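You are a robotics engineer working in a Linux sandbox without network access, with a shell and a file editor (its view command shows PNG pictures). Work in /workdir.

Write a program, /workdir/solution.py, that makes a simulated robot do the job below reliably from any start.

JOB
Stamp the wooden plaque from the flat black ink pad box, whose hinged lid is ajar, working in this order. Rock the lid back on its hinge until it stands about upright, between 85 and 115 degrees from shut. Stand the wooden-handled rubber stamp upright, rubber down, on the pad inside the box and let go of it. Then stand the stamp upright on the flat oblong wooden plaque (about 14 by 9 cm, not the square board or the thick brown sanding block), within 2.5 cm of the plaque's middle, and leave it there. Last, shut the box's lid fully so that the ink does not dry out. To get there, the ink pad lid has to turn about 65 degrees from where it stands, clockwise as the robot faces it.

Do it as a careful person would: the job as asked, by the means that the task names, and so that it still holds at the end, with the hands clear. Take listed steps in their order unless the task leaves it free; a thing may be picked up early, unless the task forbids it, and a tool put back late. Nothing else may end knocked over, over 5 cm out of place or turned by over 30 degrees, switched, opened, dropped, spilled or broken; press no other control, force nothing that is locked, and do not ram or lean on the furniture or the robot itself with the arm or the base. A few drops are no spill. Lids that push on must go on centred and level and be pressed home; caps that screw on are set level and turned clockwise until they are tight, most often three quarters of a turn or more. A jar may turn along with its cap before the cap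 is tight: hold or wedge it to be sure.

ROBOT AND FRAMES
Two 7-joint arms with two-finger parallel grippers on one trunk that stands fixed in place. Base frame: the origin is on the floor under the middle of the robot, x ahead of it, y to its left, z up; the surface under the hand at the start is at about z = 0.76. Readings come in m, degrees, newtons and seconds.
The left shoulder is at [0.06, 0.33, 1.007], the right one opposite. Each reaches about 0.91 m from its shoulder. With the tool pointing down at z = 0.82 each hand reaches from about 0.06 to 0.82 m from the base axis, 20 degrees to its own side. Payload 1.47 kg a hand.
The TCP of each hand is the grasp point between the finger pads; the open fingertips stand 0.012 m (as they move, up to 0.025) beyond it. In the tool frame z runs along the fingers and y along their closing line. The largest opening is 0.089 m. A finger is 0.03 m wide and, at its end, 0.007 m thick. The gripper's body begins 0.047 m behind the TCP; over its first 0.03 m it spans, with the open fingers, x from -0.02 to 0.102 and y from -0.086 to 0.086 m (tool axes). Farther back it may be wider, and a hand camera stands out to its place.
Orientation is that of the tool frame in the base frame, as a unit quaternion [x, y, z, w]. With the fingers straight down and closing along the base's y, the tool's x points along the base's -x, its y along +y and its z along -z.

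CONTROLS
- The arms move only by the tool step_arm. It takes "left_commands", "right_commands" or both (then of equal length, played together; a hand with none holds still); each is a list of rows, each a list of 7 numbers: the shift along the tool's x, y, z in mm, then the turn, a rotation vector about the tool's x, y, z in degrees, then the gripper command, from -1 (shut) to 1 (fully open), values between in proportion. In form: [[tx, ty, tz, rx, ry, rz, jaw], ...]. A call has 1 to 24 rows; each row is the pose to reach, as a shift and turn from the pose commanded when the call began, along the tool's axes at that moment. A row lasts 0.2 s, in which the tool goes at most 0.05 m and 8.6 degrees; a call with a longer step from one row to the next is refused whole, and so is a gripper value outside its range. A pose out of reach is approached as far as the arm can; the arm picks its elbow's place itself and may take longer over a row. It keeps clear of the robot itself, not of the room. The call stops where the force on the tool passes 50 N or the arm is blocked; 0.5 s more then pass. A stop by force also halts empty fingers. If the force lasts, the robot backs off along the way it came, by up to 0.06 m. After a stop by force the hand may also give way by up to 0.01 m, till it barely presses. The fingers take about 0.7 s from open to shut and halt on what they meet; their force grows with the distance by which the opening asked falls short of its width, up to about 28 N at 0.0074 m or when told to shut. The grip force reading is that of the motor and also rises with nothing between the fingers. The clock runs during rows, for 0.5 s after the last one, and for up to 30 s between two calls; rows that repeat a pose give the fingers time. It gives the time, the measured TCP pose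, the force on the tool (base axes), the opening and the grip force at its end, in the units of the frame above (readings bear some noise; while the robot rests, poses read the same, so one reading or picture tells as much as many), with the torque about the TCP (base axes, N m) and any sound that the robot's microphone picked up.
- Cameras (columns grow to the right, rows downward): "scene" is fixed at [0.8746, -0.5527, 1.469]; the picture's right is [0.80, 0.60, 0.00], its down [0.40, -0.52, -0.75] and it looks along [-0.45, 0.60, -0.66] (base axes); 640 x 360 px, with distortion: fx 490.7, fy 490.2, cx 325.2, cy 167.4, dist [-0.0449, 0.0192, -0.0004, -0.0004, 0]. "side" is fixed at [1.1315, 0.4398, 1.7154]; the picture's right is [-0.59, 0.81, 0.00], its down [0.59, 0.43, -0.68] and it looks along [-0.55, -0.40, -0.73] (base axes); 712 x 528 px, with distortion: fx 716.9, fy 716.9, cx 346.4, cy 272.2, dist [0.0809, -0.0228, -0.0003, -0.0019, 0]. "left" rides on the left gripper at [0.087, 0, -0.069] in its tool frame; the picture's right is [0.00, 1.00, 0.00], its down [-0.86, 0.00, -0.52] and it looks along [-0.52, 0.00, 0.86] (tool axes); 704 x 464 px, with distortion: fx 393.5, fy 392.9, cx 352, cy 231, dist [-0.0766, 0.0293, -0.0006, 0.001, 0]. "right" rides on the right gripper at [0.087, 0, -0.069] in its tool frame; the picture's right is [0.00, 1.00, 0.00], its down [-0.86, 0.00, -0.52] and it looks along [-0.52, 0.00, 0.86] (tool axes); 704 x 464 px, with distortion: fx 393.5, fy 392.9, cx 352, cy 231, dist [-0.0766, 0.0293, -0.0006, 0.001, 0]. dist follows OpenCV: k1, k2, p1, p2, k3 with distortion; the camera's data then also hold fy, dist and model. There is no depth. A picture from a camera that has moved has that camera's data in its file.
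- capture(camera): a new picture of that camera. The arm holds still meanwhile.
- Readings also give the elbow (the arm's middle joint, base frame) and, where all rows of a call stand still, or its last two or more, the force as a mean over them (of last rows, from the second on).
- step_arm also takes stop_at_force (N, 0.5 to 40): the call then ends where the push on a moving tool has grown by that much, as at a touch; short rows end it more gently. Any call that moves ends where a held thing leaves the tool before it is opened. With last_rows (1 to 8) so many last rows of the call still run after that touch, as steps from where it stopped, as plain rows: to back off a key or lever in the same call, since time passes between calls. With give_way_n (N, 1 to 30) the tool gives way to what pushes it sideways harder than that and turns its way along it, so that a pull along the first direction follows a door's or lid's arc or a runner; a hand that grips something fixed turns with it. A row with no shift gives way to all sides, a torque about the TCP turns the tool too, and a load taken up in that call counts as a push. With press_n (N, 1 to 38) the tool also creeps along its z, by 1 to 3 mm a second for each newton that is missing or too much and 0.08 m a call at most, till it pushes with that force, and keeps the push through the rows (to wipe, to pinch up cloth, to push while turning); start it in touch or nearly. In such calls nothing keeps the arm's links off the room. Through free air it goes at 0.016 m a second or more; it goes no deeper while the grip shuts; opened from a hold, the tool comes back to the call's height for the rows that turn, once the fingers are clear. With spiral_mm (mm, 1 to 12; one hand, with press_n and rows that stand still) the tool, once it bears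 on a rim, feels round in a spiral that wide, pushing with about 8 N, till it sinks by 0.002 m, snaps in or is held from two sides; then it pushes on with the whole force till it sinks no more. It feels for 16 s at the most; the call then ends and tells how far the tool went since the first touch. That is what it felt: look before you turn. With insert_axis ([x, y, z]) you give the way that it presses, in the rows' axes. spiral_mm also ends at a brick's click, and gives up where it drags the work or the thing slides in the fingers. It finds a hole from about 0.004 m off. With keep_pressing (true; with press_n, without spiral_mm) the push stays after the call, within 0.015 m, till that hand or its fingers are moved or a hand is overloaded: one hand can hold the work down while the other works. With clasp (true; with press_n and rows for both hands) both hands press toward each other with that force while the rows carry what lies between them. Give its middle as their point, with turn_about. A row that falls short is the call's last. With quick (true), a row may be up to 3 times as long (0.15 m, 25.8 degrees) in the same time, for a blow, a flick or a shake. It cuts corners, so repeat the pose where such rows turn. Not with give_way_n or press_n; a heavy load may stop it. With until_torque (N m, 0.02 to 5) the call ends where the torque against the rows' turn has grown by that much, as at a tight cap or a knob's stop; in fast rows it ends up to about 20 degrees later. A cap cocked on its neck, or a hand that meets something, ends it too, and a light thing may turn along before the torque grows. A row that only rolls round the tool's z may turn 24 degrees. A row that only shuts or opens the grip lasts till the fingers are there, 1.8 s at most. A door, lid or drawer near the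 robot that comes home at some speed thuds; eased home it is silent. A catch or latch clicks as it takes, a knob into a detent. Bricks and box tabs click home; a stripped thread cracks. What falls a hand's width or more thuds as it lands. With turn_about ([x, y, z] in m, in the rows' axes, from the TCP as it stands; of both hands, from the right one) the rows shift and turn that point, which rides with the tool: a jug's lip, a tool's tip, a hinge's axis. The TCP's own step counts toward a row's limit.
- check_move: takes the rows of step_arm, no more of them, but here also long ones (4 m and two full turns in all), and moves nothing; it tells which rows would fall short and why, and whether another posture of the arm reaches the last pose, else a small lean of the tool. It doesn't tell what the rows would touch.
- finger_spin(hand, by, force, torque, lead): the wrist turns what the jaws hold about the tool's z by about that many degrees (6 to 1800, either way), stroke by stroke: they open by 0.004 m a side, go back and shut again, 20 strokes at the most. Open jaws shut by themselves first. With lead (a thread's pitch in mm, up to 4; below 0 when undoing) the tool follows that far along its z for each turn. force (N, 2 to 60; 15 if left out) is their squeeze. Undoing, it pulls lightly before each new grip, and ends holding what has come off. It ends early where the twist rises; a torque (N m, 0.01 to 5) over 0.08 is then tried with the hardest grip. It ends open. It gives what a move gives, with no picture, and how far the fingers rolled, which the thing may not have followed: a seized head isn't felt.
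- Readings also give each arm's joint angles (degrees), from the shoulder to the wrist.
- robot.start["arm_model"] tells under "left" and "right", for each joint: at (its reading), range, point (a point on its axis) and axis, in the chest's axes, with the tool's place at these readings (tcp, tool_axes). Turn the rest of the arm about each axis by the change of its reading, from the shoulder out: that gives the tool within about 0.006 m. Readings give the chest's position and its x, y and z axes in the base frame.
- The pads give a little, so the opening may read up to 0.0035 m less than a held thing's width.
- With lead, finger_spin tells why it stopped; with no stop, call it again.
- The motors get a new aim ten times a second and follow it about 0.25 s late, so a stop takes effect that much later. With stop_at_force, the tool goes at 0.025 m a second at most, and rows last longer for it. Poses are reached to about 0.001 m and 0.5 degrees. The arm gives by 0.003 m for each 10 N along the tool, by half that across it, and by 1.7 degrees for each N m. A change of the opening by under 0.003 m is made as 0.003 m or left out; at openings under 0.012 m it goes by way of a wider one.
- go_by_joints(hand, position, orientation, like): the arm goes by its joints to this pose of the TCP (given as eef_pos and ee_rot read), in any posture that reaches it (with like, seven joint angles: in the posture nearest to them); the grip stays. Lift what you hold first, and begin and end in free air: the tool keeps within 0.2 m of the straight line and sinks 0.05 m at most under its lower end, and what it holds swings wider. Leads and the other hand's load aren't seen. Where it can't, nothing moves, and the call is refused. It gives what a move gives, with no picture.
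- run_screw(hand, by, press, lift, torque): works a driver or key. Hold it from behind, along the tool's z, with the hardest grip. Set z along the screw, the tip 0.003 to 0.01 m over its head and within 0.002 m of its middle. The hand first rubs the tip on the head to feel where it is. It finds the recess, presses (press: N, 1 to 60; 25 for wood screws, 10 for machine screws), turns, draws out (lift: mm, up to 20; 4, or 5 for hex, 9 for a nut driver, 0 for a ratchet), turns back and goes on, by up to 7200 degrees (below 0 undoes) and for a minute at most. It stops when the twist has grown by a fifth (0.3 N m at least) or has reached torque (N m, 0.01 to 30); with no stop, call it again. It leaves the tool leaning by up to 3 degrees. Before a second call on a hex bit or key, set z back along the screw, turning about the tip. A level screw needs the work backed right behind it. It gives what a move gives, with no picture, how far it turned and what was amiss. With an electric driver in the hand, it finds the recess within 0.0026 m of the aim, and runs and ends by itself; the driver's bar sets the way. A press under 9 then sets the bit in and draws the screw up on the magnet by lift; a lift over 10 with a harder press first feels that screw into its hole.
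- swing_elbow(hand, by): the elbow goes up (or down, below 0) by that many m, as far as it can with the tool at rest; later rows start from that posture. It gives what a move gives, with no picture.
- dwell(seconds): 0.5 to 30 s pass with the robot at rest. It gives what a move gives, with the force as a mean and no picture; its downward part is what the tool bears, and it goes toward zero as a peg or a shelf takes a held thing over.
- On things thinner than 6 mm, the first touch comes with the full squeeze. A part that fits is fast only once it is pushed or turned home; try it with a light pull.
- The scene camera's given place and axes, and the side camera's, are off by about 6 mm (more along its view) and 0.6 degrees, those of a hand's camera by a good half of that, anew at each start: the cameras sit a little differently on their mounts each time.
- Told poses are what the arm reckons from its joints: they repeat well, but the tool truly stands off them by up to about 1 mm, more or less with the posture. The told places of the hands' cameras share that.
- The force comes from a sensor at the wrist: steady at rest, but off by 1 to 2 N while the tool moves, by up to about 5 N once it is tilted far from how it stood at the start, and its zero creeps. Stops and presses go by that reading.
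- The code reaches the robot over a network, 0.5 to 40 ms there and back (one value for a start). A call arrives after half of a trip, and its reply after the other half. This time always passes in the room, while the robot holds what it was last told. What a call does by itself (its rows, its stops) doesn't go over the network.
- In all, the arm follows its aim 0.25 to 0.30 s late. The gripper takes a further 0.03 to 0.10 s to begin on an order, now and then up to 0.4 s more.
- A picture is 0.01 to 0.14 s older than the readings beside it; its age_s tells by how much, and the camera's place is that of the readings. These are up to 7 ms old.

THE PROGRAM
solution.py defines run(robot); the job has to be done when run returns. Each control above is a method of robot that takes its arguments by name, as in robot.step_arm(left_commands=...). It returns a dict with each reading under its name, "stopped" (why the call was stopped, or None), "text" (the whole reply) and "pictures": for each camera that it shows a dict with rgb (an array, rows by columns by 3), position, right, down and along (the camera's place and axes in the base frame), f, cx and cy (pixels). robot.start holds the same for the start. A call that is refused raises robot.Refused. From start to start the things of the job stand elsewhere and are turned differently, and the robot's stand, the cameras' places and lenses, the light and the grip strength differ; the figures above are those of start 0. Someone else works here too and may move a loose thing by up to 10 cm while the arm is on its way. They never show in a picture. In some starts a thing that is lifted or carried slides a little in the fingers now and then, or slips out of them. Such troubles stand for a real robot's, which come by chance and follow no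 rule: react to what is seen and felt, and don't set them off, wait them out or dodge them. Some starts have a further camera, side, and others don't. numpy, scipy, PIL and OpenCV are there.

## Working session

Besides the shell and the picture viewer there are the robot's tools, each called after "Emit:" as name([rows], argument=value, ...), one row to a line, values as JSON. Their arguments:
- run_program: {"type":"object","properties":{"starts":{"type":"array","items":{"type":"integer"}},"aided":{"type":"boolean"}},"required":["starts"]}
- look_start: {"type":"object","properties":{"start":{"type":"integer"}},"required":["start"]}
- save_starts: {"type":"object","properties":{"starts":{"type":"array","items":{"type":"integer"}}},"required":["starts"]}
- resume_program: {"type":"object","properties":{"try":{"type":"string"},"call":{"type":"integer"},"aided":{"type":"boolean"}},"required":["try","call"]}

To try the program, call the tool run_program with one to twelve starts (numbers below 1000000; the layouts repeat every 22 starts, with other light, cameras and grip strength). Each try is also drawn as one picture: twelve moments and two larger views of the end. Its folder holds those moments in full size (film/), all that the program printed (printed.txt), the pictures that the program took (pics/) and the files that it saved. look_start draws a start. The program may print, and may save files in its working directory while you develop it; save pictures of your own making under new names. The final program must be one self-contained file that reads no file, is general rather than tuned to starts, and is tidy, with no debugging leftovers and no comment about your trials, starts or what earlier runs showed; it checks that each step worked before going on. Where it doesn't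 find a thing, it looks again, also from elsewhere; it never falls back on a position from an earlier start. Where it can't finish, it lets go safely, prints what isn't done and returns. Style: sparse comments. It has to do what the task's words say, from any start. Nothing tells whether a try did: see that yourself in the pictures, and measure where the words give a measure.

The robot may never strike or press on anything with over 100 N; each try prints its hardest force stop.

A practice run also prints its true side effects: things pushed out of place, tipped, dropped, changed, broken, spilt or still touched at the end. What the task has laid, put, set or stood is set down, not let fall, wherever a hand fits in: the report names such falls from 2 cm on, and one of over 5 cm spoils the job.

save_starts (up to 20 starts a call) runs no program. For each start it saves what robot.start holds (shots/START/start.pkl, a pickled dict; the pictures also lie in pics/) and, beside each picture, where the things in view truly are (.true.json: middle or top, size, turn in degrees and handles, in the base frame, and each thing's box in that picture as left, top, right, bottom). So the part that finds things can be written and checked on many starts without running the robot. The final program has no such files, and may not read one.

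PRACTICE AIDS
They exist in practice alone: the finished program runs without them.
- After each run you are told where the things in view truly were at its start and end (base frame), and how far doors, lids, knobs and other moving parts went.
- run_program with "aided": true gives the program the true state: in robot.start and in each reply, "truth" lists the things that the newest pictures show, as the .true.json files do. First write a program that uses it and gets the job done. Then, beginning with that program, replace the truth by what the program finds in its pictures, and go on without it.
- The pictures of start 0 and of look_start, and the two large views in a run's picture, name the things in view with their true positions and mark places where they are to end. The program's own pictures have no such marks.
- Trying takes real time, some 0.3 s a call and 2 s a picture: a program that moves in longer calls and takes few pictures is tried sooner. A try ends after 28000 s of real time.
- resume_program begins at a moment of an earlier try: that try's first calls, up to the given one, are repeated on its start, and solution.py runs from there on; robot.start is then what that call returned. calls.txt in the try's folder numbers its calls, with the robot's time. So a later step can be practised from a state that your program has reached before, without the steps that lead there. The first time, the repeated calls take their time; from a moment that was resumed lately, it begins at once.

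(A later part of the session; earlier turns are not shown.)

View /workdir/m.png

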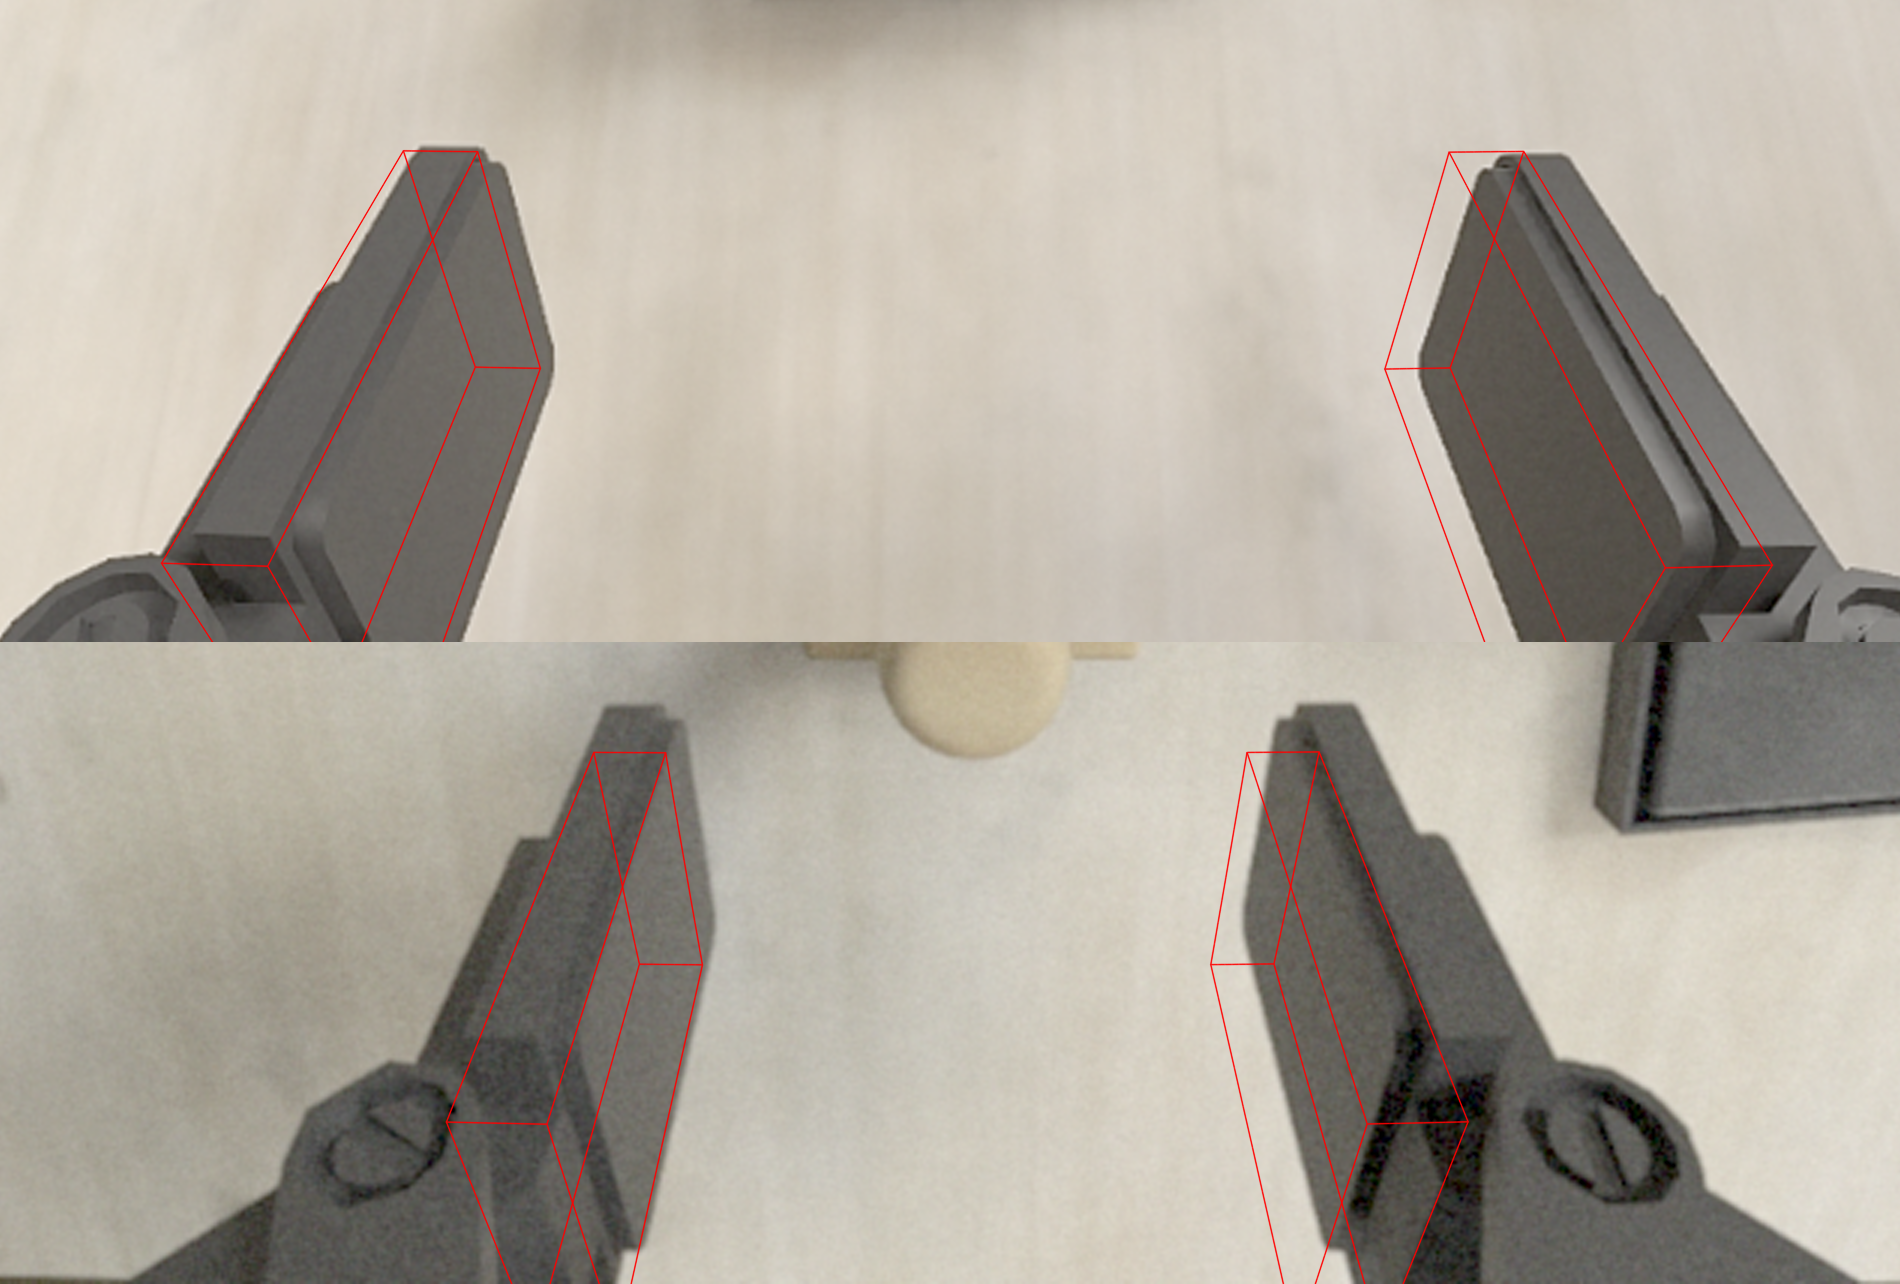

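```bash
cd /workdir; ls; ls dev runs; wc -l dev/*.py; cat dev/a_head.py dev/b_things.py
```

```text
dev
ev1.py
ev2.py
ffit.py
fz.py
lib.py
m.png
m2.png
mont.py
ov.py
pics
runs
shots
shw.py
solution.py
start0
tab.py
dev:
a_head.py
b_things.py
base.py
c_motion.py
cam.py
d_plans.py
e1.py
e2.py
e3.py
e4.py
v_view.py
w_fit.py

runs:
003_start0
004_start9
005_start9
006_start4
007_start11
007_start13
007_start15
007_start2
007_start3
007_start5
007_start6
007_start8
   59 dev/a_head.py
   99 dev/b_things.py
   48 dev/base.py
  197 dev/c_motion.py
    5 dev/cam.py
  132 dev/d_plans.py
   28 dev/e1.py
   23 dev/e2.py
   70 dev/e3.py
   87 dev/e4.py
  139 dev/v_view.py
  120 dev/w_fit.py
 1007 total
"""Open the ink pad, ink the stamp on it, stand the stamp on the plaque and shut the pad."""
import functools
import itertools

import cv2
import numpy as np
from scipy import ndimage
from scipy.spatial.transform import Rotation

UP = np.array([0.0, 0.0, 1.0])
DEG = np.pi / 180
TABLE = 0.76


class GiveUp(Exception):
    """The job cannot be finished."""


class Setback(Exception):
    """A step went wrong; look again and retry."""


def unit(v):
    return np.asarray(v, float) / np.linalg.norm(v)


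def heading(angle):
    return np.array([np.cos(angle), np.sin(angle), 0.0])


def bearing(v):
    return np.arctan2(v[1], v[0])


def turn(vector):
    return cv2.Rodrigues(np.asarray(vector, float))[0]


def turn_vector(matrix):
    return Rotation.from_matrix(matrix).as_rotvec()


def wrap(angle, period=2 * np.pi):
    return (angle + period / 2) % period - period / 2


def apart(a, b):
    return np.hypot(a[0] - b[0], a[1] - b[1])


def lattice(*axes):
    return np.array(list(itertools.product(*axes)), float)


def tool_axes(yaw, lean=0.0, side=0.0):
    """Fingers down, camera toward yaw; lean tips the fingers that way, side to its left."""
    return turn(UP * yaw) @ turn([side, 0, 0]) @ turn([0, -lean, 0]) @ np.diag([1.0, -1.0, -1.0])


# ---------------------------------------------------------------- things

CORNERS = lattice((-1, 1), (-1, 1), (-1, 1))


def block_corners(block):
    middle, axes, half = block
    return middle + (CORNERS * half) @ axes.T


def rings(profile, count=20):
    angles = np.arange(count) * 2 * np.pi / count
    return np.array([(r * np.cos(a), r * np.sin(a), z) for z, r in profile for a in angles])


class Thing:
    """A shape of convex parts; q holds x, y, z of its foot, its yaw, and what else can vary."""

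    def __init__(self, q):
        self.q = np.array(q, float)
        self.foot, self.yaw = self.q[:3], self.q[3]

    def parts(self):
        return [block_corners(block) for block in self.blocks()]

    def cores(self):
        return np.array([middle for middle, _, _ in self.blocks()])

    def moved(self, shift):
        return type(self)([*(self.foot + shift), *self.q[3:]])

    def gap_to(self, other):
        """The farthest that a vertex lies from the other's nearest one."""
        mine, theirs = np.vstack(self.parts()), np.vstack(other.parts())
        return np.linalg.norm(mine[:, None] - theirs, axis=2).min(axis=1).max()

    def resembles(self, other):
        return self.gap_to(other) < 3 * self.grain


class Box(Thing):
    """Yaw points from the hinge to the front; q[4] is the lid's angle."""
    name, shade, grain = "ink pad box", "dark", 0.006
    HALF, RIM, PAD = (0.0375, 0.055), 0.012, 0.014
    HINGE, LID, THICK, HOLLOW = 0.0355, 0.073, 0.0055, 0.004

    def __init__(self, q):
        super().__init__(q)
        self.angle = self.q[4]
        self.front = heading(self.yaw)
        self.side = heading(self.yaw + np.pi / 2)
        self.pivot = self.foot - self.HINGE * self.front + self.RIM * UP
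        self.top = self.foot + self.PAD * UP

    def lid_axes(self, angle):
        c, s = np.cos(angle), np.sin(angle)
        return np.column_stack([c * self.front + s * UP, self.side, c * UP - s * self.front])

    def blocks(self):
        axes = self.lid_axes(self.angle)
        return [(self.foot + UP * self.RIM / 2, self.lid_axes(0), np.array([*self.HALF, self.RIM / 2])),
                (self.pivot + axes @ [self.HINGE, 0, self.THICK / 2], axes, np.array([*self.HALF, self.THICK / 2]))]


class Plaque(Thing):
    name, shade, grain = "plaque", "wood", 0.006
    HALF = np.array([0.07, 0.045, 0.007])

    @property
    def top(self):
        return self.foot + UP * 2 * self.HALF[2]

    def blocks(self):
        return [(self.foot + UP * self.HALF[2], turn(UP * self.yaw), self.HALF)]


class Stamp(Thing):
    """Yaw runs along the block; q[4:6] tips it about its own long and short axis."""
    name, shade, grain = "stamp", "wood", 0.003
    KNOB_AT, KNOB_WIDTH = 0.057, 0.026
    SHAPE = [CORNERS * [0.03, 0.016, 0.009] + [0, 0, 0.012],
             rings([(0.021, 0.0085), (0.04, 0.007)]),
             rings([(0.04, 0.007), (0.057, 0.013), (0.063, 0.012), (0.0665, 0.008), (0.068, 0.003)])]

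    def __init__(self, q):
        super().__init__(q)
        self.axes = turn(UP * self.yaw) @ turn([*self.q[4:6], 0])
        self.knob = self.foot + self.KNOB_AT * self.axes[:, 2]
        self.upright = self.axes[2, 2] > np.cos(15 * DEG)

    def parts(self):
        return [self.foot + part @ self.axes.T for part in self.SHAPE]

    def blocks(self):
        return [(self.foot + 0.0105 * self.axes[:, 2], self.axes, np.array([0.03, 0.016, 0.0105])),
                (self.foot + 0.045 * self.axes[:, 2], self.axes, np.array([0.012, 0.012, 0.023]))]
```

```bash
cd /workdir; cat dev/c_motion.py dev/d_plans.py
```

```text
# ---------------------------------------------------------------- arms

MAX_OPENING = 0.089
TIP = 0.025
TRAVEL = TABLE + 0.17


def fingertip(opening):
    """How far the fingertips stand beyond the TCP; they swing back as the jaws open."""
    return TIP - 0.013 * (opening / MAX_OPENING) ** 3.5


def hand_points(opening):
    """Points on the fingers, their links and the gripper's body, in the tool frame."""
    half, tip = opening / 2, fingertip(opening)
    across = (-0.015, 0, 0.015)
    parts = [lattice(across, (half, half + 0.007), np.linspace(tip - 0.021, tip, 6)),
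             lattice(across, (half + 0.016,), np.linspace(tip - 0.045, tip - 0.022, 4)),
             lattice(across, (half + 0.015, half + 0.03), (tip - 0.06, tip - 0.05)),
             lattice((-0.02, 0, 0.02), np.linspace(0, 0.086, 6), (-0.047,)),
             lattice(np.linspace(0.035, 0.102, 5), (0, 0.018, 0.035), (-0.047,)),
             lattice((-0.04, 0.102), (0, 0.025, 0.05), (-0.08, -0.11))]
    points = np.vstack(parts)
    return np.vstack([points, points * [1, -1, 1]])


def clearance(points, solids):
    """Least distance of the points from blocks given as (middle, axes, half sizes)."""
    least = points[:, 2].min() - TABLE
    for middle, axes, half in solids:
        excess = np.abs((points - middle) @ axes) - half
        distance = np.linalg.norm(np.maximum(excess, 0), axis=1) + np.minimum(excess.max(axis=1), 0)
        least = min(least, distance.min())
    return least


def crowding(poses, opening, solids, margin=0.02):
    """Cost of coming near the solids, and of the gripper's body hanging low among other things."""
    shape = hand_points(opening)
    points = np.vstack([p + shape @ R.T for p, R in poses])
    gap = clearance(points, solids)
    if gap < 0.003:
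        return np.inf
    body = points[np.tile(shape[:, 2] < -0.045, len(poses)), 2].min() - TABLE
    return 3 * max(0, 1 - gap / margin) ** 2 + (max(0, 0.10 - body) / 0.03) ** 2


class Arm:
    def __init__(self, robot, name):
        self.robot, self.name = robot, name
        self.jaw = 1.0
        self.reading = robot.start
        model = robot.start["arm_model"][name]
        joints, z = np.array(model["point"]), np.array(model["tool_axes"])[2]
        self.shoulder = robot.start["chest position"] + joints[1] @ np.array(robot.start["chest axes"])
        self.span = np.linalg.norm(joints[3] - joints[1]) + np.linalg.norm(joints[5] - joints[3])
        to_tcp = model["tcp"] - joints[5]
        self.wrist_back = abs(to_tcp @ z)
        self.wrist_aside = np.sqrt(to_tcp @ to_tcp - self.wrist_back ** 2)
        self.outward = np.sign(self.shoulder[1])
        self.signs = np.sign([model["axis"][0][2], -z @ model["axis"][6]])

    @property
    def position(self):
        return np.array(self.reading[self.name + "_eef_pos"])

    @property
    def axes(self):
        return Rotation.from_quat(self.reading[self.name + "_ee_rot"]).as_matrix()

    @property
    def opening(self):
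        return self.reading[self.name + "_opening"]

    @property
    def force(self):
        return np.array(self.reading[self.name + "_contact_force"])

    def wrist(self, p, R):
        """How far the arm has to stretch for a pose, and how far its last joint has to roll."""
        x, y, z = (p - self.wrist_back * R[:, 2] - self.shoulder) @ R
        return np.hypot(np.hypot(x, y) - self.wrist_aside, z), np.arctan2(y, x)

    def strain(self, poses):
        """Cost of holding these poses in turn; infinite if one is out of reach."""
        stretch, roll = np.array([self.wrist(p, R) for p, R in poses]).T
        spare, roll = self.span - stretch.max(), np.abs(np.unwrap(roll)).max()
        if spare < 0.012 or stretch.min() < 0.25 or roll > 155 * DEG:
            return np.inf
        return (2 * max(0, 1 - spare / 0.06) ** 2 + (max(0, roll - 90 * DEG) / (50 * DEG)) ** 2
                + (max(0, 0.33 - stretch.min()) / 0.08) ** 2)

    def rows(self, poses):
        p0, R0 = self.position, self.axes
        rows, last = [], np.zeros(3)
        for p, R in poses:
            vector = turn_vector(R0.T @ R) / DEG
            if np.linalg.norm(vector - last) > 180:
                vector -= 360 * unit(vector)
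            last = vector
            rows.append([*map(float, (p - p0) @ R0 * 1000), *map(float, vector), self.jaw])
        return rows

    def between(self, start, end, step=0.04, swing=7 * DEG):
        """Poses on the straight way to end, turning the way round that the last joint allows."""
        (p0, R0), (p1, R1) = start, end
        expected = (bearing(p1 - self.shoulder) - bearing(p0 - self.shoulder)
                    + self.wrist(p1, R1)[1] - self.wrist(p0, R0)[1])
        yaw = wrap(bearing(R1[:, 0]) - bearing(R0[:, 0]))
        if abs(yaw) > 20 * DEG:
            yaw = expected + wrap(yaw - expected)
        rest = turn_vector(turn(-UP * yaw) @ R1 @ R0.T)
        count = int(np.ceil(max(1, np.linalg.norm(p1 - p0) / step, (abs(yaw) + np.linalg.norm(rest)) / swing)))
        return [(p0 + (p1 - p0) * t, turn(UP * yaw * t) @ turn(rest * t) @ R0)
                for t in np.arange(1, count + 1) / count]

    def through(self, waypoints, **pace):
        poses = [(self.position, self.axes)]
        for pose in waypoints:
            poses += self.between(poses[-1], pose, **pace)
        return poses[1:]

    def can_follow(self, waypoints):
        poses = self.through(waypoints)
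        picks = np.unique(np.linspace(0, len(poses) - 1, 24).round().astype(int))
        try:
            reply = self.robot.check_move(**{self.name + "_commands": self.rows([poses[i] for i in picks])})
        except self.robot.Refused as e:
            dbg('   check refused', e)
            return False
        if "fall short" in reply["text"]: dbg('   check', reply["text"][:250])
        return "fall short" not in reply["text"]

    def follow(self, poses, **options):
        """Returns why the move was stopped, or None."""
        for i in range(0, len(poses), 24):
            rows = self.rows(poses[i:i + 24])
            self.reading = self.robot.step_arm(**{self.name + "_commands": rows}, **options)
            note(self)
            if self.reading["stopped"]:
                dbg('   stopped', self.reading["stopped"][:150], self.position, self.force)
                return self.reading["stopped"]
        return None

    def move(self, p, R=None, step=0.04, **options):
        return self.follow(self.through([(p, self.axes if R is None else R)], step=step), **options)

    def set_opening(self, opening):
        jaw = float(np.clip(2 * opening / MAX_OPENING - 1, -1, 1))
        if jaw != self.jaw:
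            self.jaw = jaw
            self.reading = self.robot.step_arm(**{self.name + "_commands": [[0, 0, 0, 0, 0, 0, jaw]] * 3})
            note(self)

    def rise(self, height=TRAVEL):
        p = self.position
        if p[2] < height - 0.005:
            self.move(np.array([p[0], p[1], height]), step=0.03)

    def travel(self, waypoints):
        """Go to the first pose through free air, in a posture from which the others can follow."""
        p, R = waypoints[0]
        if apart(p, self.position) < 0.02 and np.allclose(R, self.axes, atol=0.1):
            way = [(p, R)]
        else:
            self.rise()
            way = [(np.array([p[0], p[1], max(p[2], TRAVEL)]), R), (p, R)]
        if not self.can_follow(way + waypoints[1:]):
            self.rise(TRAVEL + 0.05)
            way = [(p, R)]
            if not (self.change_posture(np.array([p[0], p[1], max(p[2], TRAVEL + 0.05)]), R)
                    and self.can_follow(waypoints)):
                return False
        self.follow(self.through(way))
        dbg('   at', self.name, self.position, self.reading[self.name + '_joint angles'], np.round(self.wrist(p, R)[1] / DEG))
        return np.linalg.norm(self.position - p) < 0.006

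    def change_posture(self, p, R):
        dbg('   by joints')
        like = [self.signs[0] * bearing(p - self.shoulder) / DEG, 25, 0, 95, 0, 60,
                self.signs[1] * self.wrist(p, R)[1] / DEG]
        try:
            self.reading = self.robot.go_by_joints(
                hand=self.name, position=p.tolist(), orientation=Rotation.from_matrix(R).as_quat().tolist(),
                like=[float(angle) for angle in like])
        except self.robot.Refused as e:
            dbg('   refused', e)
            return False
        return not self.reading["stopped"]

    def park(self):
        yaw = self.outward * 30 * DEG
        p = self.shoulder * [1, 1, 0] + 0.44 * heading(yaw) + UP * (TABLE + 0.27)
        if np.linalg.norm(self.position - p) > 0.02:
            self.travel([(p, tool_axes(yaw))])


# ---------------------------------------------------------------- plans

LID_OPEN = 100 * DEG
OVERLAP = 0.014
GRIP_OPENING = 0.056
CARRY = TABLE + 0.032


def cheapest(options, count=4):
    """The best few of (cost, ...) tuples."""
    return sorted((o for o in options if np.isfinite(o[0])), key=lambda o: o[0])[:count]


def raised(pose, height):
    return pose[0] + UP * height, pose[1]


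def viewpoints(arms, target, distance, toward=None, slant=0.0):
    """Hand poses that show the target above the fingers, from the direction toward if given."""
    options = []
    sight = unit([-0.40, 0, 0.92])
    wanted = -UP if toward is None else -np.cos(slant) * UP - np.sin(slant) * heading(toward)
    for arm in arms:
        outward = bearing(target - arm.shoulder)
        for yaw, lean, side in lattice(range(-135, 136, 15), (-10, 5, 23, 38, 52), (-25, 0, 25)) * DEG:
            R = tool_axes(outward + yaw, lean, side)
            p = target - R @ (sight * distance + CAMERA_PLACE)
            if p[2] > TABLE + 0.13:
                off = np.arccos(np.clip(R @ sight @ wanted, -1, 1))
                cost = arm.strain([(p, R), (np.array([p[0], p[1], max(p[2], TRAVEL)]), R)])
                options.append((cost + (off / (12 * DEG)) ** 2 + 0.3 * abs(yaw) + abs(side), arm, [(p, R)]))
    return cheapest(options)


def finger_on_lid(box, angle, R, opening):
    """TCP at which the shut fingers touch the lid, from inside when opening, else from outside."""
    along, _, normal = box.lid_axes(angle).T
    down = unit(R[:, 2] - box.side * (R[:, 2] @ box.side))
    facing = np.sign(R[:, 0] @ box.front) * (-1 if opening else 1)
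    if opening:
        tip = box.pivot + box.LID * along + OVERLAP * down
        tip -= normal * max(0, OVERLAP * down @ normal - box.HOLLOW)
    else:
        edge = box.pivot + box.LID * along + box.THICK * normal
        tip = edge + OVERLAP * (down if down @ normal > 0 else -along)
    p = tip - R @ [0.015 * facing, 0, TIP]
    if not opening:
        ends = p + lattice((-0.015, 0.015), (-0.007, 0.007), (TIP,)) @ R.T
        p += normal * max(0, box.THICK - ((ends - box.pivot) @ normal).min())
    return p


def lid_strokes(arms, box, end, solids):
    """Ways to push the lid to the angle end: hover, start, first touch, ..., last touch."""
    opening = end > box.angle
    angles = np.linspace(box.angle, end, int(np.ceil(abs(end - box.angle) / (3 * DEG))) + 1)
    away = box.front * (1 if opening else -1)
    options = []
    for ramp, side, flip in lattice((22, 12, 0, -12, -24), (0, -15, 15, -28, 28, -40, 40), (0, 1)):
        R = tool_axes(box.yaw + np.pi, ramp * DEG, side * DEG) @ turn(UP * np.pi * flip)
        touches = [(finger_on_lid(box, angle, R, opening), R) for angle in angles]
        start = touches[0][0] + 0.012 * away
        if not opening:
            start += 0.008 * box.lid_axes(box.angle)[:, 2] * (box.angle < 70 * DEG)
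        hover = start - 0.07 * (R[:, 2] if opening and ramp > 0 else -UP)
        poses = [(hover, R), (start, R)] + touches
        cost = crowding(poses[:2] + touches[::4] + touches[-1:], 0, solids) + (side / 30) ** 2
        body = hand_points(0)
        body = body[body[:, 2] < -0.03]
        for angle, (p, _) in list(zip(angles, touches))[::4]:
            if clearance(p + body @ R.T, Box([*box.q[:4], angle]).blocks()) < 0.004:
                cost = np.inf
        # A lid that is low is lifted on the slope of the fingers, so that the box is not shoved along.
        cost += ((22 - ramp) / 14) ** 2 if opening and box.angle < 60 * DEG else (ramp / 20) ** 2
        options += [(cost + arm.strain(poses + [raised(poses[-1], 0.07)]), arm, poses) for arm in arms]
    return cheapest(options)


def grip_pose(knob, R):
    return knob - 0.003 * R[:, 2], R


def grip_cost(arm, knob, R, solids):
    pose = grip_pose(knob, R)
    cost = arm.strain([pose, raised(pose, 0.07)])
    return cost + crowding([pose], GRIP_OPENING, solids) if np.isfinite(cost) else cost


def transfers(arms, stamp, foot, yaw, strict, solids):
    """Ways to take the stamp by its knob and stand it at foot: (cost, arm, axes, axes there)."""
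    options = []
    yaws = np.arange(0, 360, 15) * DEG
    for arm, lean in itertools.product(arms, np.array([0, 12, 22, 30, 38, 46]) * DEG):
        take = [(y, tool_axes(y, lean)) for y in yaws + stamp.yaw]
        put = [(y, tool_axes(y, lean)) for y in yaws + yaw]
        take = [(grip_cost(arm, stamp.knob, R, solids), y, R) for y, R in take]
        put = [(grip_cost(arm, foot + UP * Stamp.KNOB_AT, R, solids), y, R) for y, R in put]
        for (c0, y0, R0), (c1, y1, R1) in itertools.product(cheapest(take, 24), cheapest(put, 24)):
            askew = abs(wrap(stamp.yaw + y1 - y0 - yaw, np.pi))
            if not strict or askew < 35 * DEG:
                cost = c0 + c1 + (askew / (20 * DEG)) ** 2 * (1 if strict else 0.03)
                cost += 0.2 * abs(wrap(y1 - y0)) + ((lean - 15 * DEG) / (25 * DEG)) ** 2
                options.append((cost, arm, R0, R1))
    return cheapest(options, 6)


def carry_route(arm, start, end, load, box, clutter):
    """Level waypoints from start to end on which the hand and its load pass the raised lid."""
    shape = np.vstack([load, hand_points(Stamp.KNOB_WIDTH)])
    posts = [box.foot + f * box.front + s * box.side
             for f, s in ((0.09, 0), (0.02, 0.11), (0.02, -0.11), (-0.08, 0.12), (-0.08, -0.12))]
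    posts = [np.array([p[0], p[1], end[0][2]]) for p in posts]
    options = []
    for stops in ((), (0,), (1,), (2,), (3, 1), (4, 2), (1, 3), (2, 4)):
        points = [start[0]] + [posts[i] for i in stops] + [end[0]]
        for turn_leg in range(len(points) - 1):
            route = [(p, start[1] if i <= turn_leg else end[1]) for i, p in enumerate(points)]
            poses = [start]
            for pose in route[1:]:
                poses += arm.between(poses[-1], pose, 0.015, 10 * DEG)
            gap = clearance(np.vstack([p + shape @ R.T for p, R in poses]), box.blocks()[1:])
            track = np.array([p for p, _ in poses])
            steps = np.linalg.norm(np.diff(track, axis=0), axis=1)
            cost = 5 * steps.sum() + 30 * steps @ clutter(track[1:]) + arm.strain(poses)
            options.append((cost + (5 * max(0, 1 - gap / 0.02) ** 2 if gap > 0.005 else np.inf), route[1:]))
    best = cheapest(options, 1)
    if best:
        return best[0][1]
    high = Box.RIM + Box.LID + TABLE + 0.012 - (start[0] + load @ start[1].T)[:, 2].min()
    return [raised(start, high), (end[0] * [1, 1, 0] + UP * (start[0][2] + high), end[1]), end]
```

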